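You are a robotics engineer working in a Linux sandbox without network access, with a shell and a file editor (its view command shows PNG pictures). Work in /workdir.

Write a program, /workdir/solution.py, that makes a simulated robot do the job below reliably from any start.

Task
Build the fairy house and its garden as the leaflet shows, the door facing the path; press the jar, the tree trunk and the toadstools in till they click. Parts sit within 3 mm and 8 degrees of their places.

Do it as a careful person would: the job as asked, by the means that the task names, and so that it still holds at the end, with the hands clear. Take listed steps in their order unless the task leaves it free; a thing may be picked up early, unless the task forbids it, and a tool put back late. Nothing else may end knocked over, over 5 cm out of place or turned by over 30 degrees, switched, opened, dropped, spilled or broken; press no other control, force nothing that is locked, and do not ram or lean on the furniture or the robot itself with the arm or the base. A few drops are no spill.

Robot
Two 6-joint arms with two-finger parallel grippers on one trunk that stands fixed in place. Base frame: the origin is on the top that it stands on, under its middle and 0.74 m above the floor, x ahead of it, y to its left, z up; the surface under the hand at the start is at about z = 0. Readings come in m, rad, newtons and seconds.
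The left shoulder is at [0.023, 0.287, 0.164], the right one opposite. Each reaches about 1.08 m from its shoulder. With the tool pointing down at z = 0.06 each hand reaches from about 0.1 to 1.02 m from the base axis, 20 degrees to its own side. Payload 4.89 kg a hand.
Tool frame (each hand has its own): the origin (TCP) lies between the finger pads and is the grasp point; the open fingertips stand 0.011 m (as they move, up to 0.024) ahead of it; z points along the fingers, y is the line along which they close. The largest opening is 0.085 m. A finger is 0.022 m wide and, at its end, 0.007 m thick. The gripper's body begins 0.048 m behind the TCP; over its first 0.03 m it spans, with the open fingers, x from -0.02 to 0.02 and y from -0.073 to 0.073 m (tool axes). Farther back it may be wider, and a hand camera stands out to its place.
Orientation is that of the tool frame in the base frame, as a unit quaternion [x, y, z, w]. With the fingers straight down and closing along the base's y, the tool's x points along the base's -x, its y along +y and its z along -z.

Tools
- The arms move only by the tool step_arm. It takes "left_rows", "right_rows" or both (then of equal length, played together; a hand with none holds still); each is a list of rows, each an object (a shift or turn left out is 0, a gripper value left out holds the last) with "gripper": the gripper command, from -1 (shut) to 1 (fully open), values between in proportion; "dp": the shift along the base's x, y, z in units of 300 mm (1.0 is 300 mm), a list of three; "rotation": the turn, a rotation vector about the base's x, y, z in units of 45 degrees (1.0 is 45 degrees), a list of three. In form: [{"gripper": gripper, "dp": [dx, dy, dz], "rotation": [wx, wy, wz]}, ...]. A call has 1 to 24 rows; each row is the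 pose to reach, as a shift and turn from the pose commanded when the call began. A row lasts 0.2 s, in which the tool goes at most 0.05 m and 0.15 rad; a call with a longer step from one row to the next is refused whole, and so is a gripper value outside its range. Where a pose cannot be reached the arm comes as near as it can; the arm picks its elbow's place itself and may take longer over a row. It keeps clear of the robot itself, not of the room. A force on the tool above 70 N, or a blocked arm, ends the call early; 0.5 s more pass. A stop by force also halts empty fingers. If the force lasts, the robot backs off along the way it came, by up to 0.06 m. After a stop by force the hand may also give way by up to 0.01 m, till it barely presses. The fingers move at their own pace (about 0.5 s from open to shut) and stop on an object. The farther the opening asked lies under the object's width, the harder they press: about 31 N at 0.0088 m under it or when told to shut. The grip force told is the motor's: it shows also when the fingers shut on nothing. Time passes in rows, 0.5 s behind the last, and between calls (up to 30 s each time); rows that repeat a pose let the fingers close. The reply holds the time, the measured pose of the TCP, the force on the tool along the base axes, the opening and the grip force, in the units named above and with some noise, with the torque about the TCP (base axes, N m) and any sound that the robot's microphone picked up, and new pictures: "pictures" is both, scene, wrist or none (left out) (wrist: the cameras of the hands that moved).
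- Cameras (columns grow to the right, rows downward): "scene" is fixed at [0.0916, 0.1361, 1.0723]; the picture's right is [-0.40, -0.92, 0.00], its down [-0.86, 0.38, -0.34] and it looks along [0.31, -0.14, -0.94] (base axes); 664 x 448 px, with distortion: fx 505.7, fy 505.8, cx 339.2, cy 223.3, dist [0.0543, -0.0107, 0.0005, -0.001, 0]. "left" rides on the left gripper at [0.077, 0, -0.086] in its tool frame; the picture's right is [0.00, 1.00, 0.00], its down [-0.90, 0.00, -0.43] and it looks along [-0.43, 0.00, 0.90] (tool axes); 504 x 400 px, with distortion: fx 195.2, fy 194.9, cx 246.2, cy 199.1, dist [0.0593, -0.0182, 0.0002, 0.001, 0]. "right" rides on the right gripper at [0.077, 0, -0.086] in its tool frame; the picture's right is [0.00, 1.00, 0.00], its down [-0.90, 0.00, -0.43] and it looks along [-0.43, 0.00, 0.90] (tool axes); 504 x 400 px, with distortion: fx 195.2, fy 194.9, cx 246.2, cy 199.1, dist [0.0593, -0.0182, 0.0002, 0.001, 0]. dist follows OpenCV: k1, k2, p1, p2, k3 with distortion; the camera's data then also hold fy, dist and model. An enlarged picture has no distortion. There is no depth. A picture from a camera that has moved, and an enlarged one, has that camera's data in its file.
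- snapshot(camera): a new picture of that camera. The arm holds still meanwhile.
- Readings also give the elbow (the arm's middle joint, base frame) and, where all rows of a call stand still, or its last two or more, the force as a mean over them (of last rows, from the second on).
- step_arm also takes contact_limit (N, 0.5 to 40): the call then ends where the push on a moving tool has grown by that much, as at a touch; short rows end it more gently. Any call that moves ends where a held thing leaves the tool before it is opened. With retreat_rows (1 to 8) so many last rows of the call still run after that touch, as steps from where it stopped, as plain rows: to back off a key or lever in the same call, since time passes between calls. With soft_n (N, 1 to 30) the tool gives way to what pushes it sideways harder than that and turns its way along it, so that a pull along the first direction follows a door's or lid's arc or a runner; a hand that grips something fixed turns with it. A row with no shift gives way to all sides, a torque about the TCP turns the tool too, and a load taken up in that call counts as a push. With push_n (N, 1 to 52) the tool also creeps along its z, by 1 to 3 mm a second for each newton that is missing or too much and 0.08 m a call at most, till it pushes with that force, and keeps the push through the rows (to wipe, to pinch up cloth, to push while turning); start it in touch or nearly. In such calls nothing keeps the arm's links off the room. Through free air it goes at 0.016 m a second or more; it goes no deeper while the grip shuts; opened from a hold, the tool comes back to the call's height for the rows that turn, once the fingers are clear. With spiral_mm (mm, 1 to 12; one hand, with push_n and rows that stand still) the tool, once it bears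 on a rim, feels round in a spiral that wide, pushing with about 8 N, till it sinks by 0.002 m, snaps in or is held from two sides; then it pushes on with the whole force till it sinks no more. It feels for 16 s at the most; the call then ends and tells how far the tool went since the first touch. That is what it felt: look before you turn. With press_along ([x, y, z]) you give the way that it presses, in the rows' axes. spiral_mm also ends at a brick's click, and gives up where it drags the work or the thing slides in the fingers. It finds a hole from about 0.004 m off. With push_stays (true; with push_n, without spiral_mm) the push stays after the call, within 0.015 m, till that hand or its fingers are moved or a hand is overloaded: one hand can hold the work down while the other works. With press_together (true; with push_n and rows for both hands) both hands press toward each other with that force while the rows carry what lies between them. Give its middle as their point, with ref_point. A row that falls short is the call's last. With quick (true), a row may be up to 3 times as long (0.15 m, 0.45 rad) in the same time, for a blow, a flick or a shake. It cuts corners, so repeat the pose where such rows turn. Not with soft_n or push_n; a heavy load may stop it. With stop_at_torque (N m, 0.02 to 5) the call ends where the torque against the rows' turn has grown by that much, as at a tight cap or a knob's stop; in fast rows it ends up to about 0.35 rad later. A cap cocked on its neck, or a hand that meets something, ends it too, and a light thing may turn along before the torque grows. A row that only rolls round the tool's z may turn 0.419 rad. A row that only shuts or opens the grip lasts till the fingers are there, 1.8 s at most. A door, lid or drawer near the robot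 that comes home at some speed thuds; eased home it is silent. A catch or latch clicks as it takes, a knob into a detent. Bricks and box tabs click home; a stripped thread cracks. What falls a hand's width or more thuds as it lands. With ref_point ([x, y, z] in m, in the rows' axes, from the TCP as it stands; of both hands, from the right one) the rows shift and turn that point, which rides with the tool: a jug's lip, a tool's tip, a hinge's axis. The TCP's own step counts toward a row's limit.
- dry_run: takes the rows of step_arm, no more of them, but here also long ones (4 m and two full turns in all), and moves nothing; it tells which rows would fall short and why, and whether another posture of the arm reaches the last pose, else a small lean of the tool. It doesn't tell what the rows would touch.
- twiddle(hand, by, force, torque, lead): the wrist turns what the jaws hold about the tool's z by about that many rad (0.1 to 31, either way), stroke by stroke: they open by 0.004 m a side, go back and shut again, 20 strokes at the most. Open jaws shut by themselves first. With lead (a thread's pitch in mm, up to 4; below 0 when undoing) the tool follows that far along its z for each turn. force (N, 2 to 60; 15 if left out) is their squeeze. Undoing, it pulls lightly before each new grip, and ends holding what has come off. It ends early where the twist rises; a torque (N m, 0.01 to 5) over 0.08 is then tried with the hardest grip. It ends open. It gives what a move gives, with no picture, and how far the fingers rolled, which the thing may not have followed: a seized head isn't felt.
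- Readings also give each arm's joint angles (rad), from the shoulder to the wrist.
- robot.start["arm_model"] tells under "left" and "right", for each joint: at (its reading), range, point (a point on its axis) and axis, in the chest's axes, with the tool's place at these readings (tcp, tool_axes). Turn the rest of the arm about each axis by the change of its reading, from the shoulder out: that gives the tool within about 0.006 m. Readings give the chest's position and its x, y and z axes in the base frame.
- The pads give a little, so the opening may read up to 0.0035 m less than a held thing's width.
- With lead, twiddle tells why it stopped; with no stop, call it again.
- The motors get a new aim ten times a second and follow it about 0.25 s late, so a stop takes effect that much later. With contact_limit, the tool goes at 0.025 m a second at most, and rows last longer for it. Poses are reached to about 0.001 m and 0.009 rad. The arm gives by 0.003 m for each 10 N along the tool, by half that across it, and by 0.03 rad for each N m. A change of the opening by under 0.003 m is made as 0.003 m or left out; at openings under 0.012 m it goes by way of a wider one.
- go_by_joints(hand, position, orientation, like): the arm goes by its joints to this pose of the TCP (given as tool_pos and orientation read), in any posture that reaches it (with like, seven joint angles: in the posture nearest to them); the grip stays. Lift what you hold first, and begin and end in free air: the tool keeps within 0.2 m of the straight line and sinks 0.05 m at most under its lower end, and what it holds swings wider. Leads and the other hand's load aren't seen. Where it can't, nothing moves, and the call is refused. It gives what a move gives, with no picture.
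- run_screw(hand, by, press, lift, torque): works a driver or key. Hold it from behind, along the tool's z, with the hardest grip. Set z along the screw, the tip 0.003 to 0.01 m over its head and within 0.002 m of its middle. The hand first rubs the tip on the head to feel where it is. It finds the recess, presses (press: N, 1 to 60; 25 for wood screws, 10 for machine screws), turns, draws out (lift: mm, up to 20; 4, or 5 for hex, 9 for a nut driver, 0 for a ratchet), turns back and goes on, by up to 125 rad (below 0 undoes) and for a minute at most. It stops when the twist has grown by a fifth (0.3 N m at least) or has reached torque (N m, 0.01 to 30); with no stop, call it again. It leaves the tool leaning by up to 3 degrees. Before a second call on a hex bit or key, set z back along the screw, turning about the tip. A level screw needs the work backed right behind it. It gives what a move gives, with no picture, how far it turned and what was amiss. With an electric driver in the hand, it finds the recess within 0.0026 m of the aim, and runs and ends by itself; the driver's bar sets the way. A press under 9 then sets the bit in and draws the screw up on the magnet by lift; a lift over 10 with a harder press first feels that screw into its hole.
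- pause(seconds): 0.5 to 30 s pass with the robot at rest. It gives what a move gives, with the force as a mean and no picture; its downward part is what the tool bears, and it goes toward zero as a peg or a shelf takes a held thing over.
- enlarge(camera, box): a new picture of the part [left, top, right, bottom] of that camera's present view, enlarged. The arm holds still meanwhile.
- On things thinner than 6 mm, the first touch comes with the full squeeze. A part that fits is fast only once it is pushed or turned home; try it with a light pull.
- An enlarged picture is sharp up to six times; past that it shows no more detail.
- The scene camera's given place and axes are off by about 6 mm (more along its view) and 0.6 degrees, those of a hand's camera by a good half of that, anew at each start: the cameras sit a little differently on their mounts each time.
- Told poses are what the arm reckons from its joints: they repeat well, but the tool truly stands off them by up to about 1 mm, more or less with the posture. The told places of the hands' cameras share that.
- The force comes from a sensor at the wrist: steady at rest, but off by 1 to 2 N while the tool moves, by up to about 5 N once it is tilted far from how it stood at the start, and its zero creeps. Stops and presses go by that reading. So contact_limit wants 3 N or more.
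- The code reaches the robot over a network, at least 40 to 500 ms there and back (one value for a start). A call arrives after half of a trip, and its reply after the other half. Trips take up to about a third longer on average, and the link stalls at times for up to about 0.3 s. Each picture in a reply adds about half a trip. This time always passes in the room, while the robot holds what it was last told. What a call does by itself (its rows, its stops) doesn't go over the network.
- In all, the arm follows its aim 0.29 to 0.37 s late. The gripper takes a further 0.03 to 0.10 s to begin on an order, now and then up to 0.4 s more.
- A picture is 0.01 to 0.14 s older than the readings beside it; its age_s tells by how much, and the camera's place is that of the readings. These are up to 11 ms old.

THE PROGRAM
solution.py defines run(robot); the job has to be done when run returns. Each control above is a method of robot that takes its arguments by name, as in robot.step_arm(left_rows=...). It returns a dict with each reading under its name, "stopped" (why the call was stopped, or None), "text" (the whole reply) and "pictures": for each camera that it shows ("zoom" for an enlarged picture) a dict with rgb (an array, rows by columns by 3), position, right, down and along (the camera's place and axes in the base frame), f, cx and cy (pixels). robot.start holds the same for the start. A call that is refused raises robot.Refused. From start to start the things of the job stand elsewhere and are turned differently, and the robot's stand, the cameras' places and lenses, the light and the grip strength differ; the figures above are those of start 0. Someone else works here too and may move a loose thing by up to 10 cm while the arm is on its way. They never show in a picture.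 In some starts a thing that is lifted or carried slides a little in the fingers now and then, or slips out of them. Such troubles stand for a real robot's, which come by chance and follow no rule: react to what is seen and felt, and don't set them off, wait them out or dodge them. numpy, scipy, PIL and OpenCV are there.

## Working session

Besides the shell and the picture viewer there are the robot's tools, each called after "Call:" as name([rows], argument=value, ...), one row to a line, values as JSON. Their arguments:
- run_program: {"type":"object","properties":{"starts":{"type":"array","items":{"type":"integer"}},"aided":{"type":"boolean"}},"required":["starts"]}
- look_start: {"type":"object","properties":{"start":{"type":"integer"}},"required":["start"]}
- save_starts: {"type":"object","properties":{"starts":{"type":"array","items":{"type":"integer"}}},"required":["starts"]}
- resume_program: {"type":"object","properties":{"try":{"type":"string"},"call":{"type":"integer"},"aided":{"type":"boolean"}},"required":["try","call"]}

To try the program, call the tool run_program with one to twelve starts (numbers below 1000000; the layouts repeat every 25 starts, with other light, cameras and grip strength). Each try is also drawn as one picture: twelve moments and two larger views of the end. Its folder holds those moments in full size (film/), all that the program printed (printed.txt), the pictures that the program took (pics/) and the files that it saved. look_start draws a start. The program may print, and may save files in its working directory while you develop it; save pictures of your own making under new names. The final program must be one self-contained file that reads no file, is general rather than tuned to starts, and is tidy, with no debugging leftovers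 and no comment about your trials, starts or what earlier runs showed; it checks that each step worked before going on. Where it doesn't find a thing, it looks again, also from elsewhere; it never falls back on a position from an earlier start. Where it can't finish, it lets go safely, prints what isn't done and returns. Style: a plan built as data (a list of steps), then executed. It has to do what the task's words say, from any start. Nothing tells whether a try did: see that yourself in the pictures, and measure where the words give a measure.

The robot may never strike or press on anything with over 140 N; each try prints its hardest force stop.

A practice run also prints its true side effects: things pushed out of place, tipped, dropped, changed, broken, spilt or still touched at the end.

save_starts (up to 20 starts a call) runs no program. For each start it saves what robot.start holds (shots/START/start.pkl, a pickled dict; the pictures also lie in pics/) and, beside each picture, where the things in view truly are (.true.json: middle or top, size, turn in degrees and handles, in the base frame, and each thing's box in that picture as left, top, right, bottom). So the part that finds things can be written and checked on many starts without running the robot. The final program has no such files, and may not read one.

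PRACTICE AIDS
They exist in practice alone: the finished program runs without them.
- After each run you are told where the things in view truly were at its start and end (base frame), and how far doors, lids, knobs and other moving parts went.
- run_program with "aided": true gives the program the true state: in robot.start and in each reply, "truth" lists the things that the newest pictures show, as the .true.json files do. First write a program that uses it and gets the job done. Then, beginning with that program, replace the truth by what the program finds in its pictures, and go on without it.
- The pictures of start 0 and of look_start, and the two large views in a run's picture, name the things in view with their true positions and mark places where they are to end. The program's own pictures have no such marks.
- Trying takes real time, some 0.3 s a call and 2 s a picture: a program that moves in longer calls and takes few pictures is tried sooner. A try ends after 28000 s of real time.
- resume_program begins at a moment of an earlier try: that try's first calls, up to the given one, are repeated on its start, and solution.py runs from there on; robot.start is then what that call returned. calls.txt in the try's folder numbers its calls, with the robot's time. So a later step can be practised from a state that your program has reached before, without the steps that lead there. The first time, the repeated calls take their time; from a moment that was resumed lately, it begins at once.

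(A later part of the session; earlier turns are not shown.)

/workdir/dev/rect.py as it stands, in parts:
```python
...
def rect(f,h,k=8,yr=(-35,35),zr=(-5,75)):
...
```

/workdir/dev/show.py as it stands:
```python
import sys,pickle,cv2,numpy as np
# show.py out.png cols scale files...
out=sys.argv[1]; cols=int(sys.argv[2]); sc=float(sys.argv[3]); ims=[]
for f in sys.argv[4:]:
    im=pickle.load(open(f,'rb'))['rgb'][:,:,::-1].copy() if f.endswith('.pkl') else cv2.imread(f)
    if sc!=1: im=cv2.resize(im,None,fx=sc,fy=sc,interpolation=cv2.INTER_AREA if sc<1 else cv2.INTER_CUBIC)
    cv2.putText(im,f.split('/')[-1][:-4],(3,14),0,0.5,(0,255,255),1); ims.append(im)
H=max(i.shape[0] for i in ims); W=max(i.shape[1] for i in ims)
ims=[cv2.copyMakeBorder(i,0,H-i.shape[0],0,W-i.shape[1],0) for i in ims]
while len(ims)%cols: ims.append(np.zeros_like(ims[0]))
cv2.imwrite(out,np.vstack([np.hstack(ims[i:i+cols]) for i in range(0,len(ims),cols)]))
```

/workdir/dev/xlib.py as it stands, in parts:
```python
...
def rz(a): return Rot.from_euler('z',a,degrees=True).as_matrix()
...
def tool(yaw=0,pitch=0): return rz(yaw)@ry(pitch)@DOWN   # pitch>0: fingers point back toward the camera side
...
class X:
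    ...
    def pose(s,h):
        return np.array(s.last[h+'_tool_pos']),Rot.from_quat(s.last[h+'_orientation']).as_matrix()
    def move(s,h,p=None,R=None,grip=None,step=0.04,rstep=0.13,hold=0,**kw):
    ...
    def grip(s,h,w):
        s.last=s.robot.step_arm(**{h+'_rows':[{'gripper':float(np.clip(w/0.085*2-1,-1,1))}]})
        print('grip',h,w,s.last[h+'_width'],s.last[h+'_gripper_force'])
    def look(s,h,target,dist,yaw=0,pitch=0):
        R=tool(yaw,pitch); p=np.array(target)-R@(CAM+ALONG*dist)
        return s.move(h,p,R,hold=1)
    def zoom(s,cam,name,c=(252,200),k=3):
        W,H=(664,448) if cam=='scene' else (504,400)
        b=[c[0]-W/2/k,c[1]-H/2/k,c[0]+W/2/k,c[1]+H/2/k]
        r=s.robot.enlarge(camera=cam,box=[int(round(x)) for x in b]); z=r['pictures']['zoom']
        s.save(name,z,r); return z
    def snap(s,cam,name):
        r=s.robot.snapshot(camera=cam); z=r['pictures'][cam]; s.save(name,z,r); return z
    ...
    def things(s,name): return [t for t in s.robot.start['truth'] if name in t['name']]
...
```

View /workdir/dev/a.png

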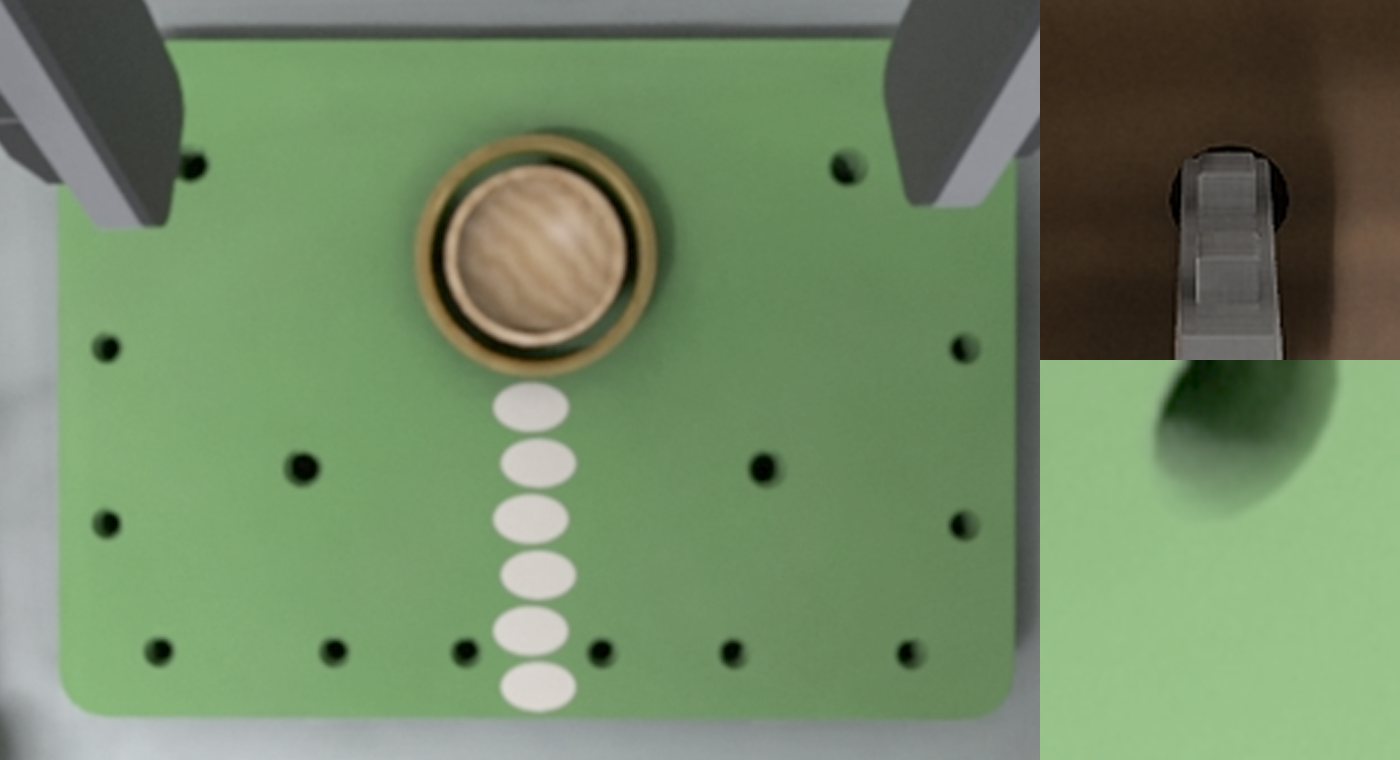

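```bash
cd /workdir; cat > dev/e4.py <<'E'
def brief(x,h,tag):
    r=x.last; extra=[l for l in r['text'].split('\n') if not l.startswith(('t:','left_','right_','chest','left joints','right joints'))]
    print(tag,r['t'],r[h+'_tool_pos'],r[h+'_force'],r[h+'_width'],extra)
def run(robot):
    x=X(robot)
    s=x.things('slab')[0]; sy=s['yaw']
    def at(u,v): return np.array([s['centre'][0],s['centre'][1],0])+rz(sy)@np.array([u,v,0])/1000
    x.move('right',[0.40,-0.3,0.3]); x.move('left',[0.40,0.3,0.28])
    def pick(h,P,yaw,tipz,op):
        z=tipz+0.024
        x.move(h,[P[0],P[1],0.2],tool(yaw),grip=op,hold=1,step=0.048)
        x.move(h,[P[0],P[1],z],tool(yaw),step=0.03,hold=1)
        x.grip(h,0); x.move(h,[P[0],P[1],0.24],step=0.03); return z
    def side(name):
        S=np.array([0.33,0.08,0.24])
        x.look('right',S+[0,0,-0.04],0.17,90,-64.4)
        x.move('left',S,tool(-90),hold=1)
        x.zoom('right','side_'+name,c=(246,199),k=3)
        x.move('right',[0.40,-0.3,0.3],tool())
    def put(h,name,P,yaw,z,op,push=0,fine=0):
        x.move(h,[P[0],P[1],0.24],tool(yaw),step=0.048)
        x.move(h,[P[0],P[1],z+0.02],tool(yaw),hold=1); x.move(h,[P[0],P[1],z+0.016],tool(yaw),hold=1); brief(x,h,name+' over')
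        x.zoom(h,'over_'+name,c=(246,215),k=3)
        x.move(h,[P[0],P[1],z-0.008],tool(yaw),contact_limit=4,step=0.002); brief(x,h,name+' touch')
        x.last=robot.pause(seconds=0.5); brief(x,h,name+' rest')
        for f in push or ():
            x.last=robot.step_arm(**{h+'_rows':[{}]*6},push_n=f); brief(x,h,name+' push%d'%f)
        if fine:
            x.last=robot.step_arm(**{h+'_rows':[{}]*3},push_n=fine,spiral_mm=3); brief(x,h,name+' spiral%d'%fine)
        x.zoom(h,'set_'+name,c=(246,215),k=3)
        x.grip(h,op); brief(x,h,name+' open')
        p,_=x.pose(h); x.move(h,p+[0,0,0.05],step=0.025)
        x.zoom(h,'done_'+name,c=(246,190),k=3)
        x.move(h,[p[0],p[1],0.24])
    T=lambda n,i=0:x.things(n)[i]['centre']
    z=pick('left',T('candle'),0,0.027,0.05); put('left','candle',at(0,31),0,z+0.006,0.046)
    jy=x.things('jar')[0]['yaw']
    z=pick('left',T('jar'),jy+90-45,0.070,0.075); side('jar'); put('left','jar',at(0,31),sy+90-45,z+0.002,0.075,push=(6,12,20,30))
    t=[t for t in x.things('toadstool') if t['tilt']<3][0]
    x.move('left',[0.40,0.4,0.3],tool())
    z=pick('right',t['centre'],0,0.033,0.04); put('right','toad',at(58,-22),0,z+0.002,0.036,push=(6,12,20,30))
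    x.move('right',[0.40,-0.3,0.3],tool())
    z=pick('left',T('trunk'),0,0.045,0.03); side('trunk'); put('left','trunk',at(-86,54),0,z+0.002,0.026,fine=25)
    z=pick('left',T('crown'),0,0.030,0.058); put('left','crown',at(-86,54),0,z+0.048,0.055,push=(6,))
    z=pick('left',T('bird'),x.things('bird')[0]['yaw']+90,0.023,0.03); put('left','bird',at(-86,54),sy+90,z+0.086,0.028,push=(6,))
    z=pick('left',T('roof'),0,0.054,0.035); put('left','roof',at(0,31),0,z+0.076,0.035,push=(6,))
    z=pick('left',T('chimney'),0,0.024,0.03); side('pot'); put('left','pot',at(0,31),0,z+0.126,0.03,push=(6,))
    x.move('left',[0.40,0.4,0.3],tool())
    z=pick('right',T('fence'),x.things('fence')[0]['yaw']+180,0.033,0.02); put('right','fence',at(72,-68),sy+180,z+0.002,0.016,push=(6,))
    z=pick('right',T('arch'),x.things('arch')[0]['yaw']+180,0.060,0.022); put('right','arch',at(0,-68),sy+180,z+0.002,0.018,push=(6,))
    x.look('right',at(0,0)+[0,0,0.07],0.26,0,-40); x.zoom('right','end',c=(246,170),k=2.3)
    x.move('right',[0.40,-0.3,0.3],tool())
E
cat dev/xlib.py dev/e4.py > solution.py
```

```text
(no output)
```

Call:
run_program(starts=[5,17], aided=true)

```text
start 5: the program ran to its end; ended at 347 s after 185 calls; force stops 0; side effects: none; picture: runs/008_start5/film.png
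truly, at the start (base frame, m): garden slab middle [0.427, 0.097, 0.016], turned -92.0 degrees; small electric candle middle [0.315, 0.269, 0.037], turned -151.0 degrees; spotted roof middle [0.431, 0.408, 0.043], turned 94.0 degrees; chimney pot middle [0.278, 0.344, 0.022], turned 94.0 degrees; tree crown middle [0.318, 0.411, 0.037], turned 94.0 degrees; little bird middle [0.353, 0.36, 0.024], turned -86.0 degrees; picket fence middle [0.274, -0.129, 0.029], turned -84.0 degrees; picket fence middle [0.284, -0.222, 0.029], turned -84.0 degrees; picket fence middle [0.329, -0.123, 0.029], turned -84.0 degrees; picket fence middle [0.339, -0.216, 0.029], turned -84.0 degrees; garden arch middle [0.453, -0.156, 0.042], turned -84.0 degrees; cottage jar middle [0.451, 0.317, 0.057], turned -51.0 degrees; tree trunk middle [0.393, 0.288, 0.043], turned 94.0 degrees; toadstool middle [0.386, -0.101, 0.028], turned 96.0 degrees; toadstool middle [0.393, -0.163, 0.028], turned 96.0 degrees; toadstool middle [0.4, -0.224, 0.028], turned 96.0 degrees
truly, at the end (base frame, m): garden slab middle [0.427, 0.097, 0.016], turned -92.0 degrees; small electric candle middle [0.457, 0.096, 0.047], turned -149.0 degrees; spotted roof middle [0.458, 0.096, 0.117], turned 94.0 degrees; chimney pot middle [0.458, 0.096, 0.146], turned 95.0 degrees; tree crown middle [0.484, 0.181, 0.081], turned 95.0 degrees; little bird middle [0.485, 0.181, 0.106], turned -91.0 degrees; picket fence middle [0.357, 0.027, 0.033], turned -92.0 degrees; picket fence middle [0.284, -0.222, 0.029], turned -84.0 degrees; picket fence middle [0.329, -0.123, 0.029], turned -84.0 degrees; picket fence middle [0.339, -0.216, 0.029], turned -84.0 degrees; garden arch middle [0.359, 0.099, 0.046], turned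 -92.0 degrees; cottage jar middle [0.457, 0.096, 0.061], turned -92.0 degrees; tree trunk middle [0.484, 0.181, 0.047], turned 96.0 degrees; toadstool middle [0.404, 0.04, 0.032], turned 103.0 degrees; toadstool middle [0.393, -0.163, 0.028], turned 96.0 degrees; toadstool middle [0.4, -0.224, 0.028], turned 96.0 degrees
 changed by as much as was asked; the commanded pose now lies on the row's line, as far along as the tool got"]
roof rest 230.9 [0.458, 0.0956, 0.1529] [0.1, 0.6, 0.4] 0.0208 []
roof push6 233.2 [0.4579, 0.0956, 0.1526] [-1.4, 1.1, 4.8] 0.0208 []
grip left 0.035 0.0348 0.1
roof open 235.6 [0.4579, 0.0956, 0.1526] [0.5, 0.0, 0.4] 0.0348 []
grip left 0 0.0156 33.7
pot over 267.1 [0.4579, 0.0963, 0.1902] [-0.3, 0.5, -0.4] 0.0156 []
STOP stopped in row 11 (left hand): the force on the tool changed by as much as was asked; the commanded pose now lies on the row's line, as far along as the tool got
pot touch 270.8 [0.458, 0.0955, 0.1727] [-0.4, 0.2, 0.2] 0.0156 ["stopped in row 11 (left hand): the force on the tool changed by as much as was asked; the commanded pose now lies on the row's line, as far along as the tool got"]
pot rest 272.2 [0.458, 0.0955, 0.1727] [0.0, 0.3, 0.0] 0.0156 []
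pot push6 274.5 [0.4581, 0.0953, 0.1726] [-1.6, 1.0, 6.6] 0.0156 []
grip left 0.03 0.03 0.1
pot open 277.4 [0.4581, 0.0953, 0.1727] [0.1, 0.2, 0.0] 0.03 []
grip right 0 0.0064 33.3
fence over 298.6 [0.3572, 0.027, 0.0753] [0.7, 0.2, 0.0] 0.0064 []
STOP stopped in row 10 (right hand): the force on the tool changed by as much as was asked; the commanded pose now lies on the row's line, as far along as the tool got
fence touch 302.0 [0.3566, 0.0271, 0.0611] [0.9, -0.3, 1.2] 0.0064 ["stopped in row 10 (right hand): the force on the tool changed by as much as was asked; the commanded pose now lies on the row's line, as far along as the tool got"]
fence rest 303.4 [0.3566, 0.0271, 0.0611] [0.4, -0.2, 0.5] 0.0064 []
fence push6 305.6 [0.3567, 0.027, 0.061] [-0.2, -1.5, 5.2] 0.0064 []
grip right 0.016 0.016 0.0
fence open 308.0 [0.3567, 0.027, 0.061] [0.3, -0.2, 0.3] 0.016 []
grip right 0 0.0085 33.6
arch over 325.7 [0.3592, 0.0996, 0.1022] [0.7, 0.3, -0.2] 0.0085 []
STOP stopped in row 10 (right hand): the force on the tool changed by as much as was asked; the commanded pose now lies on the row's line, as far along as the tool got
arch touch 329.2 [0.3596, 0.0995, 0.0881] [0.8, -0.4, 0.9] 0.0085 ["stopped in row 10 (right hand): the force on the tool changed by as much as was asked; the commanded pose now lies on the row's line, as far along as the tool got"]
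arch rest 330.6 [0.3596, 0.0994, 0.0881] [0.9, -0.1, 0.3] 0.0085 []
arch push6 332.9 [0.3597, 0.0995, 0.088] [0.0, -0.9, 5.3] 0.0085 []
grip right 0.018 0.0179 0.0
arch open 335.3 [0.3597, 0.0995, 0.088] [0.8, 0.0, 0.3] 0.0179 []

start 17: the program ran to its end; ended at 328 s after 185 calls; force stops 0; side effects: none; picture: runs/008_start17/film.png
truly, at the start (base frame, m): garden slab middle [0.363, 0.052, 0.016], turned -79.0 degrees; small electric candle middle [0.24, 0.255, 0.037], turned 90.0 degrees; spotted roof middle [0.377, 0.362, 0.043], turned 90.0 degrees; chimney pot middle [0.22, 0.31, 0.022], turned 90.0 degrees; tree crown middle [0.265, 0.373, 0.037], turned 90.0 degrees; little bird middle [0.296, 0.32, 0.024], turned -90.0 degrees; picket fence middle [0.22, -0.162, 0.029], turned -91.0 degrees; picket fence middle [0.218, -0.256, 0.029], turned -91.0 degrees; picket fence middle [0.275, -0.163, 0.029], turned -91.0 degrees; picket fence middle [0.273, -0.257, 0.029], turned -91.0 degrees; garden arch middle [0.394, -0.212, 0.042], turned -91.0 degrees; cottage jar middle [0.39, 0.27, 0.057], turned -55.0 degrees; tree trunk middle [0.33, 0.245, 0.043], turned 90.0 degrees; toadstool middle [0.315, -0.33, 0.01], turned 60.0 degrees; toadstool middle [0.334, -0.211, 0.028], turned 89.0 degrees; toadstool middle [0.429, -0.322, 0.01], turned -101.0 degrees
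truly, at the end (base frame, m): garden slab middle [0.363, 0.052, 0.016], turned -79.0 degrees; small electric candle middle [0.392, 0.057, 0.047], turned 90.0 degrees; spotted roof middle [0.393, 0.057, 0.117], turned 91.0 degrees; chimney pot middle [0.22, 0.31, 0.022], turned 90.0 degrees; tree crown middle [0.265, 0.373, 0.037], turned 90.0 degrees; little bird middle [0.319, 0.203, 0.009], turned -123.0 degrees; picket fence middle [0.309, -0.032, 0.033], turned -79.0 degrees; picket fence middle [0.218, -0.256, 0.029], turned -91.0 degrees; picket fence middle [0.275, -0.163, 0.029], turned -91.0 degrees; picket fence middle [0.273, -0.257, 0.029], turned -91.0 degrees; garden arch middle [0.296, 0.039, 0.046], turned -79.0 degrees; cottage jar middle [0.392, 0.057, 0.061], turned -79.0 degrees; tree trunk middle [0.4, 0.145, 0.047], turned 90.0 degrees; toadstool middle [0.32, -0.332, 0.01], turned 3.0 degrees; toadstool middle [0.352, -0.009, 0.032], turned 88.0 degrees; toadstool middle [0.429, -0.322, 0.01], turned -101.0 degrees
0.1704] [0.6, -0.1, -0.2] 0.0208 []
STOP stopped in row 12 (left hand): the force on the tool changed by as much as was asked; the commanded pose now lies on the row's line, as far along as the tool got
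roof touch 216.6 [0.3931, 0.0573, 0.1525] [-0.4, 0.3, -0.2] 0.0208 ["stopped in row 12 (left hand): the force on the tool changed by as much as was asked; the commanded pose now lies on the row's line, as far along as the tool got"]
roof rest 217.9 [0.3932, 0.0575, 0.1526] [-1.8, -1.1, -0.1] 0.0208 []
roof push6 220.1 [0.3932, 0.0574, 0.1525] [-3.3, -0.7, 4.7] 0.0208 []
grip left 0.035 0.0348 0.1
roof open 222.3 [0.3931, 0.0574, 0.1525] [0.6, 0.5, -0.4] 0.0348 []
grip left 0 0.0 30.7
pot over 251.7 [0.3936, 0.0578, 0.19] [0.4, -0.1, 0.3] 0.0 []
pot touch 255.8 [0.394, 0.0579, 0.1662] [0.4, 0.1, 1.5] 0.0 []
pot rest 257.1 [0.394, 0.058, 0.1662] [0.6, -0.1, 1.3] 0.0 []
pot push6 259.2 [0.394, 0.0579, 0.1662] [-0.4, 0.7, 5.6] 0.0 []
grip left 0.03 0.0299 0.0
pot open 261.7 [0.3939, 0.058, 0.1662] [0.4, 0.5, -0.1] 0.0299 []
grip right 0 0.0065 38.9
fence over 282.5 [0.3105, -0.0317, 0.0755] [-0.3, -0.4, 0.0] 0.0065 []
STOP stopped in row 4 (right hand): the force on the tool changed by as much as was asked; the commanded pose now lies on the row's line, as far along as the tool got
fence touch 284.7 [0.3105, -0.0315, 0.0716] [-1.7, -0.3, 0.5] 0.0065 ["stopped in row 4 (right hand): the force on the tool changed by as much as was asked; the commanded pose now lies on the row's line, as far along as the tool got"]
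fence rest 286.0 [0.3105, -0.0315, 0.0717] [-1.5, 0.1, 0.6] 0.0065 []
fence push6 288.2 [0.3101, -0.0315, 0.0705] [-2.9, -1.2, 5.4] 0.0065 []
grip right 0.016 0.0161 0.0
fence open 290.5 [0.3099, -0.0316, 0.0704] [-0.7, -0.2, 0.8] 0.0161 []
grip right 0 0.0083 38.5
arch over 307.1 [0.2966, 0.0391, 0.1015] [-0.8, -0.3, 0.6] 0.0083 []
STOP stopped in row 9 (right hand): the force on the tool changed by as much as was asked; the commanded pose now lies on the row's line, as far along as the tool got
arch touch 310.3 [0.296, 0.0396, 0.0883] [-1.2, 1.3, 0.6] 0.0083 ["stopped in row 9 (right hand): the force on the tool changed by as much as was asked; the commanded pose now lies on the row's line, as far along as the tool got"]
arch rest 311.6 [0.2963, 0.0394, 0.0883] [-1.8, 1.9, 0.6] 0.0083 []
arch push6 313.8 [0.2965, 0.0396, 0.0883] [-3.4, 2.0, 5.4] 0.0083 []
grip right 0.018 0.0179 0.0
arch open 316.0 [0.2967, 0.0394, 0.0884] [-0.7, -0.2, 0.4] 0.0179 []
```

```bash
cd /workdir; for s in 5 17; do grep -v '^STOP stopped in row .* the force' runs/008_start$s/printed.txt | sed 's/\["stopped in row.*got"\]/[contact]/' | head -$([ $s = 5 ] && echo 52 || echo 50) | grep -v -E '^grip.* 0\.[01]$| rest ' | cut -c1-260; echo; done; D=runs/008_start5; python3 dev/show.py dev/a.png 5 0.7 $D/side_*.pkl $D/end.pkl runs/008_start17/end.pkl $D/over_{jar,toad,trunk,crown,bird,roof,pot,fence,arch}.pkl $D/done_jar.pkl
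```

```text
grip left 0 0.0356 33.7
candle over 17.8 [0.4577, 0.096, 0.0735] [0.2, 0.3, 0.2] 0.0356 []
candle touch 20.8 [0.4578, 0.0964, 0.0632] [0.0, 0.5, -0.1] 0.0356 [contact]
candle open 24.2 [0.458, 0.0963, 0.0635] [0.6, 0.6, 0.5] 0.0464 []
grip left 0 0.058 33.4
jar over 54.1 [0.4577, 0.0964, 0.1124] [0.3, 0.1, -0.9] 0.058 []
jar touch 57.3 [0.458, 0.0962, 0.1001] [0.1, 0.6, 1.0] 0.058 [contact]
jar push6 60.9 [0.4583, 0.096, 0.1] [-1.5, 0.7, 5.3] 0.058 []
jar push12 63.1 [0.4585, 0.0957, 0.0999] [-2.6, 1.4, 10.2] 0.058 []
jar push20 65.3 [0.4587, 0.0954, 0.0996] [-2.8, -0.2, 18.7] 0.058 []
jar push30 67.5 [0.4586, 0.0946, 0.0896] [-4.1, -0.8, 19.9] 0.058 ['heard: snap']
jar open 69.9 [0.4584, 0.0947, 0.0895] [-0.2, 0.4, 0.3] 0.0751 []
grip right 0 0.0256 33.7
toad over 89.9 [0.4025, 0.0396, 0.0755] [-0.1, -0.4, 0.0] 0.0256 []
toad touch 92.6 [0.4028, 0.0393, 0.0702] [0.0, -0.4, 0.8] 0.0256 [contact]
toad push6 96.5 [0.4028, 0.0392, 0.0672] [0.0, -0.3, 2.8] 0.0256 []
toad push12 98.7 [0.4032, 0.0394, 0.0651] [-1.1, -2.3, 10.8] 0.0256 []
toad push20 100.8 [0.4035, 0.0398, 0.0603] [-0.5, -3.1, 18.6] 0.0256 ['heard: snap']
toad push30 103.1 [0.4042, 0.0399, 0.0513] [-0.5, -3.5, 21.6] 0.0252 []
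toad open 105.5 [0.4041, 0.0397, 0.0512] [0.5, 0.0, -0.2] 0.0364 []
grip left 0 0.014 33.9
trunk over 139.9 [0.484, 0.1808, 0.0874] [0.5, 0.1, 0.1] 0.014 []
trunk touch 142.5 [0.4839, 0.181, 0.0825] [-0.1, 0.6, 0.5] 0.014 [contact]
trunk spiral25 148.0 [0.4841, 0.1815, 0.0693] [0.0, 0.0, -1.9] 0.0144 ['the left tool went since the first touch: [-0.0002, 0.0002, -0.0112]', 'heard: snap', 'stopped in row 3 (left hand): it sank and bears again, or is held from two sides; the commanded pose 
trunk open 150.5 [0.4844, 0.1815, 0.0693] [0.3, 0.4, 0.5] 0.026 []
grip left 0 0.0428 33.7
crown over 168.7 [0.4844, 0.1815, 0.1183] [-0.1, 0.0, 0.2] 0.0428 []
crown touch 172.9 [0.4846, 0.1808, 0.0981] [0.4, 0.5, 0.5] 0.0428 [contact]
crown push6 176.6 [0.4847, 0.1807, 0.098] [-0.5, 0.6, 7.2] 0.0428 []
crown open 179.0 [0.4846, 0.1808, 0.098] [0.2, 0.3, 0.2] 0.0549 []
grip left 0 0.016 33.8
bird over 198.3 [0.4838, 0.1803, 0.1483] [-0.1, 0.5, -0.3] 0.016 []
bird touch 202.3 [0.4843, 0.1811, 0.1287] [0.3, 0.2, 0.0] 0.016 [contact]
bird push6 205.9 [0.4846, 0.181, 0.1283] [-0.5, 0.5, 5.3] 0.016 []
bird open 208.3 [0.4846, 0.181, 0.1283] [-0.2, 0.0, 0.2] 0.0283 []
grip left 0 0.0208 33.9
roof over 225.6 [0.4578, 0.0961, 0.171] [0.2, 0.5, -0.3] 0.0208 []
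roof touch 229.5 [0.458, 0.0956, 0.1529] [0.0, 0.9, 0.4] 0.0208 [contact]
roof push6 233.2 [0.4579, 0.0956, 0.1526] [-1.4, 1.1, 4.8] 0.0208 []

grip left 0 0.0359 38.1
candle over 16.6 [0.3936, 0.0577, 0.0734] [-0.1, -0.1, -0.2] 0.0359 []
candle touch 19.4 [0.3933, 0.0579, 0.0645] [-0.2, -0.1, 0.6] 0.0359 [contact]
candle open 22.6 [0.3935, 0.0579, 0.0646] [0.5, 0.0, 0.3] 0.0463 []
grip left 0 0.058 38.5
jar over 52.2 [0.3932, 0.0582, 0.1119] [0.0, 0.4, -1.2] 0.058 []
jar touch 54.8 [0.3934, 0.0578, 0.1063] [0.3, 0.3, -0.9] 0.058 [contact]
jar push6 58.2 [0.3933, 0.0576, 0.0996] [-2.9, -1.6, 5.4] 0.058 []
jar push12 60.4 [0.3934, 0.0574, 0.0995] [-4.1, -0.8, 10.8] 0.058 []
jar push20 62.5 [0.3923, 0.0572, 0.0983] [-8.7, 1.0, 18.6] 0.058 ['heard: snap']
jar push30 64.7 [0.3932, 0.0566, 0.096] [-8.7, 2.1, 27.2] 0.058 []
jar open 67.4 [0.393, 0.0566, 0.096] [0.8, 0.1, 0.1] 0.0751 []
grip right 0 0.026 38.6
toad over 87.1 [0.3525, -0.009, 0.0748] [-0.5, -0.8, 0.6] 0.026 []
toad touch 89.6 [0.3525, -0.0091, 0.0696] [-0.8, -0.5, 1.3] 0.026 [contact]
toad push6 93.0 [0.3528, -0.009, 0.0684] [-1.0, -1.1, 5.1] 0.026 []
toad push12 95.2 [0.3524, -0.0091, 0.0651] [-2.3, -1.9, 10.8] 0.026 []
toad push20 97.3 [0.3521, -0.0093, 0.061] [-1.5, -1.2, 19.1] 0.026 ['heard: snap']
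toad push30 99.5 [0.3532, -0.0087, 0.0602] [-3.3, -2.7, 28.7] 0.026 []
toad open 102.2 [0.3531, -0.0088, 0.0603] [-0.4, 0.0, 0.4] 0.0364 []
grip left 0 0.014 38.4
trunk over 135.5 [0.4001, 0.1463, 0.087] [0.2, -0.2, -0.3] 0.014 []
trunk touch 137.6 [0.3995, 0.1464, 0.0832] [0.8, -0.9, 0.4] 0.014 [contact]
trunk spiral25 142.7 [0.4002, 0.1457, 0.0731] [0.5, 0.0, 1.7] 0.014 ['the left tool went since the first touch: [0.0005, -0.0006, -0.0071]', 'heard: snap', 'stopped in row 3 (left hand): it sank and bears again, or is held from two sides; the commanded pose is
trunk open 144.6 [0.4002, 0.1457, 0.073] [0.3, 0.2, 0.0] 0.0265 []
grip left 0 0.0 31.8
crown over 161.0 [0.4, 0.1475, 0.1178] [0.2, -0.1, 0.0] 0.0 []
crown touch 164.1 [0.3996, 0.1469, 0.1058] [0.0, -0.1, 1.0] 0.0 [contact]
crown push6 167.6 [0.3996, 0.1465, 0.1057] [0.1, 0.2, 5.3] 0.0 []
crown open 169.9 [0.3996, 0.1464, 0.1056] [1.0, -0.2, -0.3] 0.0549 []
grip left 0 0.0161 39.3
bird over 186.7 [0.3999, 0.1465, 0.1491] [0.2, 0.1, 0.3] 0.0161 []
bird touch 190.8 [0.3992, 0.1469, 0.1245] [0.1, -0.5, -0.2] 0.0161 []
bird push6 194.2 [0.3996, 0.1466, 0.121] [0.1, 0.8, 4.5] 0.0161 []
bird open 196.5 [0.3997, 0.1465, 0.121] [0.3, 1.0, 0.4] 0.0283 []
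grip left 0 0.0208 39.1
roof over 212.9 [0.3932, 0.057, 0.1704] [0.6, -0.1, -0.2] 0.0208 []
roof touch 216.6 [0.3931, 0.0573, 0.1525] [-0.4, 0.3, -0.2] 0.0208 [contact]
```

View /workdir/dev/a.png

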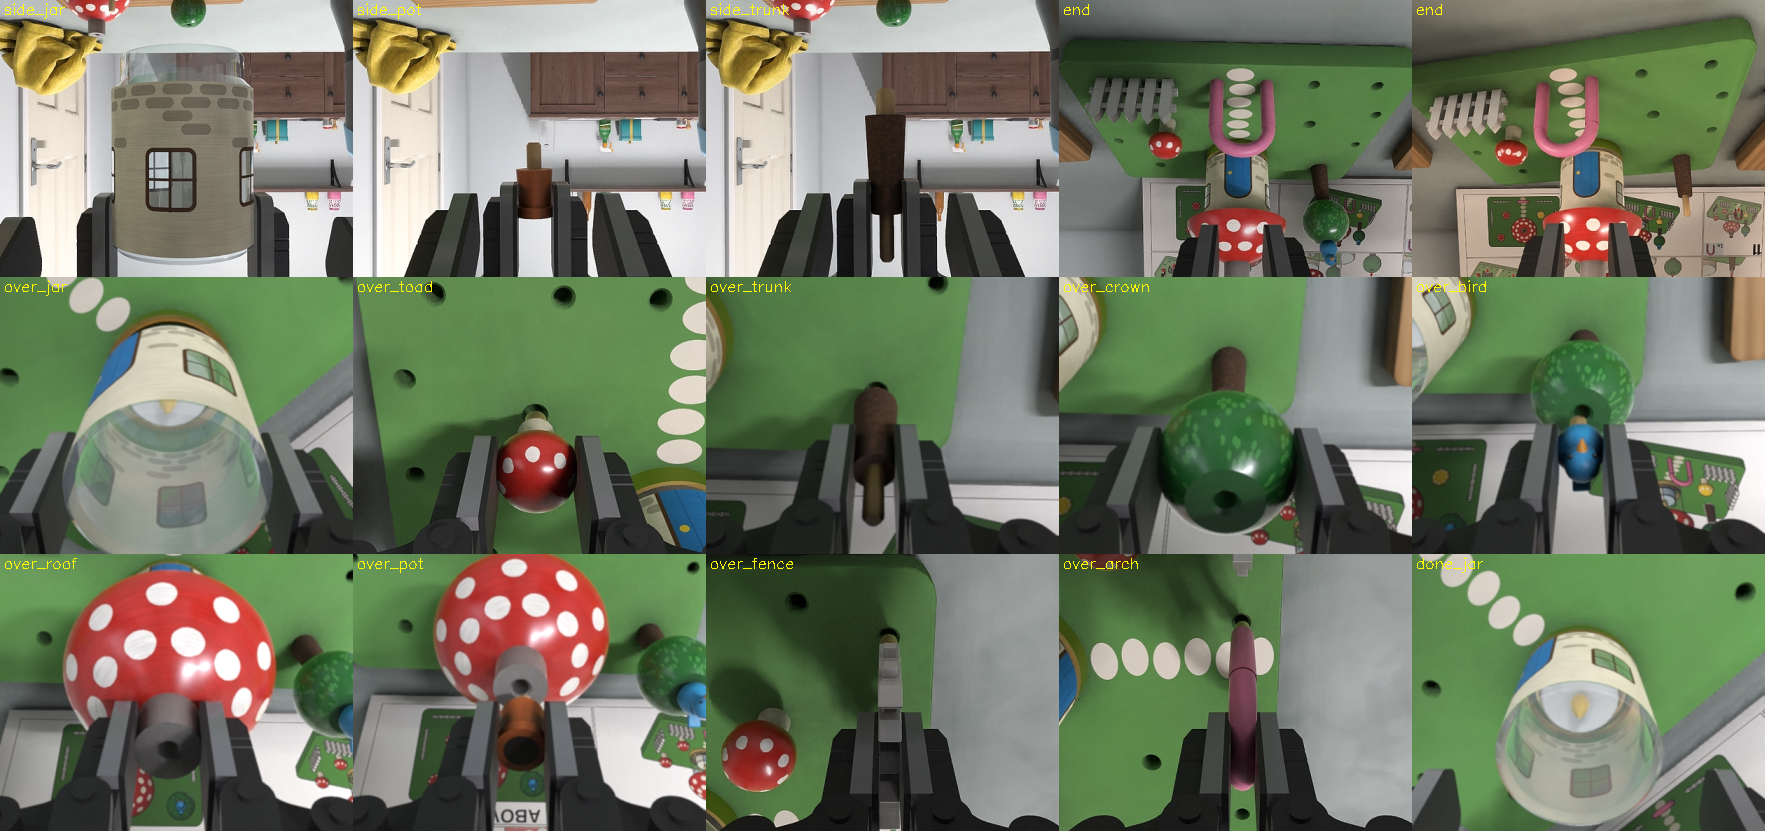

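```bash
cd /workdir
python3 - <<'E'
import sys; sys.path.insert(0,'dev')
from rect import *
D='runs/008_start5/side_'
a=np.hstack([rect(D+'jar.pkl','left',8,(-37,33),(-15,85)),rect(D+'pot.pkl','left',8,(-20,15),(-15,85)),rect(D+'trunk.pkl','left',8,(-35,30),(-15,85))])
cv2.imwrite('dev/a.png',a)
E
cat > dev/e5.py <<'E'
def dry(x,**t):
    rows={}
    for h,(p,Q) in t.items():
        p0,R0=x.pose(h); d=np.array(p)-p0; w=Rot.from_matrix(Q@R0.T).as_rotvec()
        rows[h+'_rows']=[{'dp':list(d/0.3),'rotation':list(w/(np.pi/4))}]
    return x.robot.dry_run(**rows)
def run(robot):
    x=X(robot)
    x.move('right',[0.40,-0.3,0.3]); x.move('left',[0.40,0.3,0.28])
    T=time.time()
    for P in ([0.265,0.373,0.054],[0.22,0.31,0.048],[0.177,0.40,0.048],[0.184,0.451,0.027],[0.30,0.42,0.05]):
        for yaw in (0,-90,90,170):
            r=dry(x,left=(P,tool(yaw))); print(P,yaw,r['text'].replace('\n',' | '))
    print(r.keys(),time.time()-T)
    for P in ([0.177,0.40,0.048],[0.184,0.451,0.027],[0.33,0.53,0.04]):
        x.move('left',[0.55,0.65,0.35])
        r=dry(x,right=(P,tool(60))); print('right',P,r['text'].replace('\n',' | '))
    x.move('left',[0.36,0.15,0.28],tool(-90,-45),grip=0.012); x.move('right',[0.36,-0.15,0.28],tool(90,-45),grip=0.04)
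    print(x.last['text'])
    for gap in (0.05,0.03,0.02,0.01):
        r=dry(x,left=([0.36,gap,0.28],tool(-90,-45)),right=([0.36,-gap,0.28],tool(90,-45))); print('gap',gap,r['text'].replace('\n',' | '))
    x.move('left',[0.36,0.022,0.28],tool(-90,-45)); 
    for y in (-0.06,-0.04,-0.03,-0.02,-0.01):
        x.move('right',[0.36,y,0.28],tool(90,-45),step=0.01,hold=1); print(y,x.last['right_tool_pos'],x.last['left_tool_pos'],x.last['right_force'],[l for l in x.last['text'].split('\n') if not l.startswith(('t:','left_','right_','chest'))])
    x.snap('left','l'); x.snap('right','r'); x.zoom('scene','s',c=(300,250),k=2)
E
(echo "import time"; cat dev/xlib.py dev/e5.py) > solution.py
```

```text
(no output)
```

View /workdir/dev/a.png

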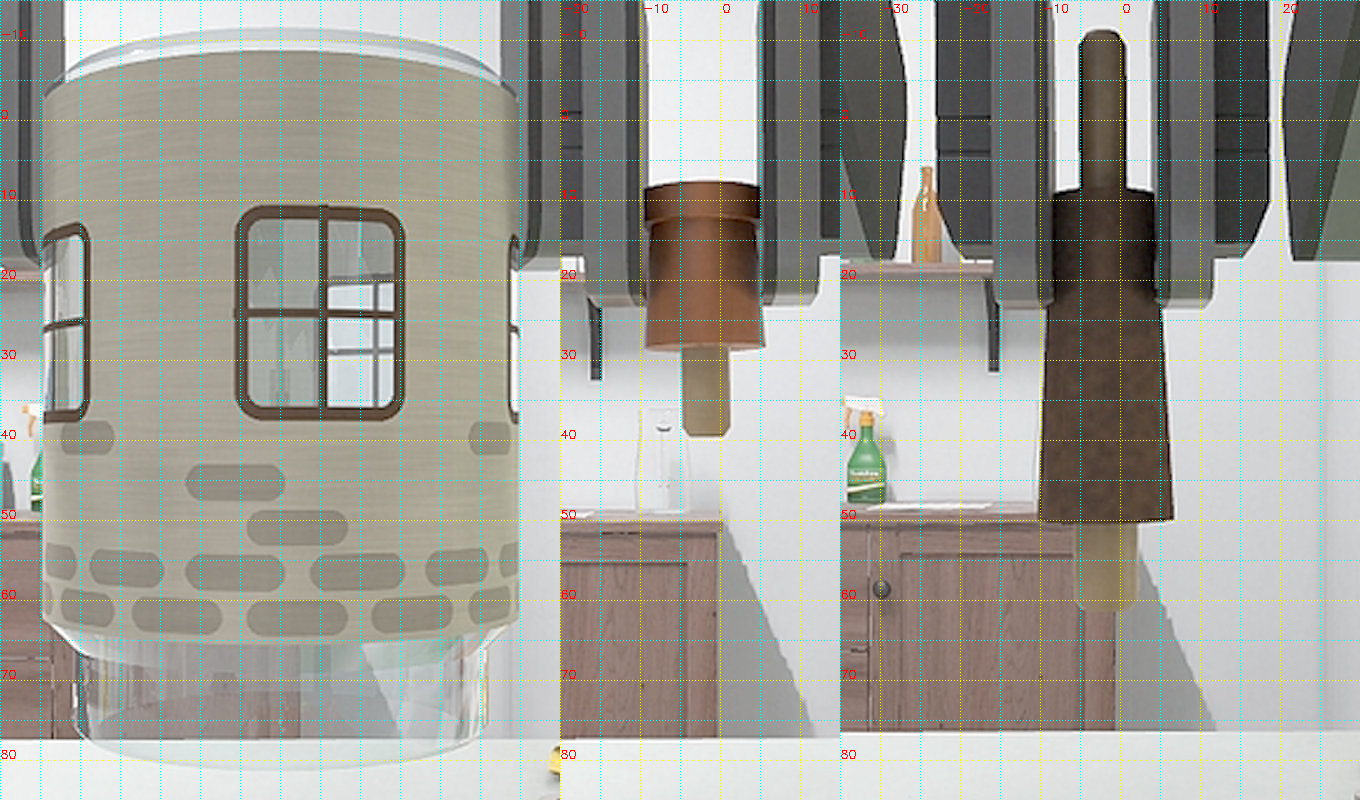

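Call:
run_program(starts=[17])

```text
start 17: the program ran to its end; ended at 40 s after 43 calls; force stops 0; side effects: none; picture: runs/009_start17/film.png
truly, at the start (base frame, m): garden slab middle [0.363, 0.052, 0.016], turned -79.0 degrees; small electric candle middle [0.24, 0.255, 0.037], turned 90.0 degrees; spotted roof middle [0.377, 0.362, 0.043], turned 90.0 degrees; chimney pot middle [0.22, 0.31, 0.022], turned 90.0 degrees; tree crown middle [0.265, 0.373, 0.037], turned 90.0 degrees; little bird middle [0.296, 0.32, 0.024], turned -90.0 degrees; picket fence middle [0.22, -0.162, 0.029], turned -91.0 degrees; picket fence middle [0.218, -0.256, 0.029], turned -91.0 degrees; picket fence middle [0.275, -0.163, 0.029], turned -91.0 degrees; picket fence middle [0.273, -0.257, 0.029], turned -91.0 degrees; garden arch middle [0.394, -0.212, 0.042], turned -91.0 degrees; cottage jar middle [0.39, 0.27, 0.057], turned -55.0 degrees; tree trunk middle [0.33, 0.245, 0.043], turned 90.0 degrees; toadstool middle [0.315, -0.33, 0.01], turned 60.0 degrees; toadstool middle [0.334, -0.211, 0.028], turned 89.0 degrees; toadstool middle [0.429, -0.322, 0.01], turned -101.0 degrees
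truly, at the end (base frame, m): garden slab middle [0.363, 0.052, 0.016], turned -79.0 degrees; small electric candle middle [0.24, 0.255, 0.037], turned 90.0 degrees; spotted roof middle [0.377, 0.362, 0.043], turned 90.0 degrees; chimney pot middle [0.22, 0.31, 0.022], turned 90.0 degrees; tree crown middle [0.265, 0.373, 0.037], turned 90.0 degrees; little bird middle [0.296, 0.32, 0.024], turned -90.0 degrees; picket fence middle [0.22, -0.162, 0.029], turned -91.0 degrees; picket fence middle [0.218, -0.256, 0.029], turned -91.0 degrees; picket fence middle [0.275, -0.163, 0.029], turned -91.0 degrees; picket fence middle [0.273, -0.257, 0.029], turned -91.0 degrees; garden arch middle [0.394, -0.212, 0.042], turned -91.0 degrees; cottage jar middle [0.39, 0.27, 0.057], turned -55.0 degrees; tree trunk middle [0.33, 0.245, 0.043], turned 90.0 degrees; toadstool middle [0.315, -0.33, 0.01], turned 60.0 degrees; toadstool middle [0.334, -0.211, 0.028], turned 89.0 degrees; toadstool middle [0.429, -0.322, 0.01], turned -101.0 degrees
all short: row 1 (row 1: the arm would meet the other arm; short by 0.274 m and 0.349 rad; no clear posture reaches the last pose from here)
STOP stopped in row 3 (left hand): the arm was blocked (hand on something outside); the commanded pose is now the measured one
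right [0.33, 0.53, 0.04] right hand would fall short: row 1 (row 1: joint 3 at its end (1 is at the shoulder); short by 0.081 m and 0.087 rad; no clear posture reaches the last pose from here)
t: 26.1
left_tool_pos: [0.3597, 0.1503, 0.2801]
left_orientation: [0.654, 0.653, -0.269, 0.271]
left_force: [1.6, -1.4, -0.5]
left_ft_torque: [0.1, 0.16, -0.17]
left_width: 0.0117
left_gripper_force: 0.0
left_joint angles: [-0.12, -0.485, 0.0, 2.253, 1.651, 0.794, -1.742]
left_elbow: [-0.1359, 0.3891, 0.5402]
right_tool_pos: [0.3598, -0.1496, 0.2796]
right_orientation: [0.654, -0.654, -0.27, -0.269]
right_force: [0.9, 0.7, 0.9]
right_ft_torque: [-0.22, 0.15, 0.08]
right_width: 0.0403
right_gripper_force: 0.1
right_joint angles: [-0.117, -0.483, 0.0, 2.251, 1.653, 0.796, -1.735]
right_elbow: [-0.1348, -0.3899, 0.5399]
right joints allow a turn about the tool's z of: [4.712, -1.222]
chest position: [-0.0001, 0.0, 0.164]
chest axes: [[1.0, 0.0, 0.0], [0.0, 1.0, 0.0], [0.0, 0.0, 1.0]]
hardest press of base, trunk or arm so far: 126 N
stops so far: 3
gap 0.05 every row is in reach
gap 0.03 every row is in reach
gap 0.02 every row is in reach
gap 0.01 every row is in reach
-0.06 [0.3596, -0.06, 0.2804] [0.3601, 0.0216, 0.2801] [1.0, 1.0, 0.9] ["right joints allow a turn about the tool's z of: [4.363, -1.745]", 'hardest press of base, trunk or arm so far: 126 N', 'stops so far: 3']
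-0.04 [0.3602, -0.0399, 0.2792] [0.36, 0.0216, 0.2801] [0.8, 1.1, 0.7] ["right joints allow a turn about the tool's z of: [4.189, -1.745]", 'hardest press of base, trunk or arm so far: 126 N', 'stops so far: 3']
-0.03 [0.3607, -0.0301, 0.2806] [0.36, 0.0216, 0.2801] [1.4, 0.5, 0.8] ["right joints allow a turn about the tool's z of: [4.189, -1.745]", 'hardest press of base, trunk or arm so far: 126 N', 'stops so far: 3']
-0.02 [0.3597, -0.0201, 0.28] [0.3601, 0.0216, 0.2801] [1.6, 0.7, 1.4] ["right joints allow a turn about the tool's z of: [4.189, -1.745]", 'hardest press of base, trunk or arm so far: 126 N', 'stops so far: 3']
-0.01 [0.3595, -0.01, 0.2796] [0.36, 0.0216, 0.2801] [1.1, 1.0, 1.2] ["right joints allow a turn about the tool's z of: [4.189, -1.92]", 'hardest press of base, trunk or arm so far: 126 N', 'stops so far: 3']
```

```bash
cd /workdir; head -26 runs/009_start17/printed.txt | cut -c1-250; python3 dev/show.py dev/a.png 3 0.8 runs/009_start17/{l,r,s}.pkl runs/009_start17/film/0[456]*.png
```

```text
[0.265, 0.373, 0.054] 0 left hand would fall short: row 1 (row 1: the arm would meet the robot's body; short by 0.018 m and 0.0 rad; no clear posture reaches the last pose from here; it does with the tool turned by [-0.192, 0.192, 0.0] rad about the 
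[0.265, 0.373, 0.054] -90 left hand would fall short: row 1 (row 1: the arm would meet the robot's body; short by 0.009 m and 0.052 rad; no clear posture reaches the last pose from here; it does with the tool turned by [0.0, 0.262, 0.0] rad about the
[0.265, 0.373, 0.054] 90 left hand would fall short: row 1 (row 1: the arm would meet the robot's body; short by 0.008 m and 0.052 rad; no clear posture reaches the last pose from here; it does with the tool turned by [-0.192, 0.192, 0.0] rad about t
[0.265, 0.373, 0.054] 170 left hand would fall short: row 1 (row 1: the arm would meet the robot's body; short by 0.009 m and 0.087 rad; no clear posture reaches the last pose from here; it does with the tool turned by [0.157, -0.209, 0.0] rad about 
[0.22, 0.31, 0.048] 0 left hand would fall short: row 1 (row 1: the arm would meet the robot's body; short by 0.054 m and 0.0 rad; no clear posture reaches the last pose from here; it does with the tool turned by [0.192, 0.192, 0.0] rad about the bas
[0.22, 0.31, 0.048] -90 left hand would fall short: row 1 (row 1: the arm would meet the robot's body; short by 0.024 m and 0.14 rad; no clear posture reaches the last pose from here; it does with the tool turned by [0.0, 0.262, 0.0] rad about the ba
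[0.22, 0.31, 0.048] 90 left hand would fall short: row 1 (row 1: the arm would meet the robot's body; short by 0.024 m and 0.14 rad; no clear posture reaches the last pose from here; it does with the tool turned by [0.0, 0.262, 0.0] rad about the bas
[0.22, 0.31, 0.048] 170 left hand would fall short: row 1 (row 1: the arm would meet the robot's body; short by 0.024 m and 0.244 rad; no clear posture reaches the last pose from here; it does with the tool turned by [0.262, -0.052, 0.0] rad about th
[0.177, 0.4, 0.048] 0 left hand would fall short: row 1 (row 1: the arm would meet the robot's body; short by 0.116 m and 0.0 rad; no clear posture reaches the last pose from here)
[0.177, 0.4, 0.048] -90 left hand would fall short: row 1 (row 1: the arm would meet the robot's body; short by 0.13 m and 0.611 rad; no clear posture reaches the last pose from here)
[0.177, 0.4, 0.048] 90 left hand would fall short: row 1 (row 1: the arm would meet the robot's body; short by 0.111 m and 0.524 rad; no clear posture reaches the last pose from here)
[0.177, 0.4, 0.048] 170 left hand would fall short: row 1 (row 1: the arm would meet the robot's body; short by 0.13 m and 1.152 rad; no clear posture reaches the last pose from here; it does with the tool turned by [0.087, 0.524, 0.0] rad about the 
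[0.184, 0.451, 0.027] 0 left hand would fall short: row 1 (row 1: the arm would meet the robot's body; short by 0.121 m and 0.0 rad; no clear posture reaches the last pose from here; it does with the tool turned by [0.0, 0.524, 0.0] rad about the bas
[0.184, 0.451, 0.027] -90 left hand would fall short: row 1 (row 1: the arm would meet the robot's body; short by 0.145 m and 0.628 rad; no clear posture reaches the last pose from here)
[0.184, 0.451, 0.027] 90 left hand would fall short: row 1 (row 1: the arm would meet the robot's body; short by 0.137 m and 0.593 rad; no clear posture reaches the last pose from here)
[0.184, 0.451, 0.027] 170 left hand would fall short: row 1 (row 1: the arm would meet the robot's body; short by 0.144 m and 1.169 rad; no clear posture reaches the last pose from here; it does with the tool turned by [0.087, 0.524, 0.0] rad about t
[0.3, 0.42, 0.05] 0 every row is in reach
[0.3, 0.42, 0.05] -90 every row is in reach
[0.3, 0.42, 0.05] 90 every row is in reach
[0.3, 0.42, 0.05] 170 every row is in reach
dict_keys(['stopped', 'text', 'every row is in reach', 'pictures']) 10.157640218734741
STOP stopped in row 8 (left hand): the arm was blocked; the commanded pose is now the measured one
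right [0.177, 0.4, 0.048] right hand would fall short: row 1 (row 1: the arm would meet the other arm; short by 0.231 m and 0.314 rad; no clear posture reaches the last pose from here)
STOP stopped in row 3 (left hand): the arm was blocked (hand on something outside); the commanded pose is now the measured one
right [0.184, 0.451, 0.027] right hand would fall short: row 1 (row 1: the arm would meet the other arm; short by 0.274 m and 0.349 rad; no clear posture reaches the last pose from here)
STOP stopped in row 3 (left hand): the arm was blocked (hand on something outside); the commanded pose is now the measured one
```

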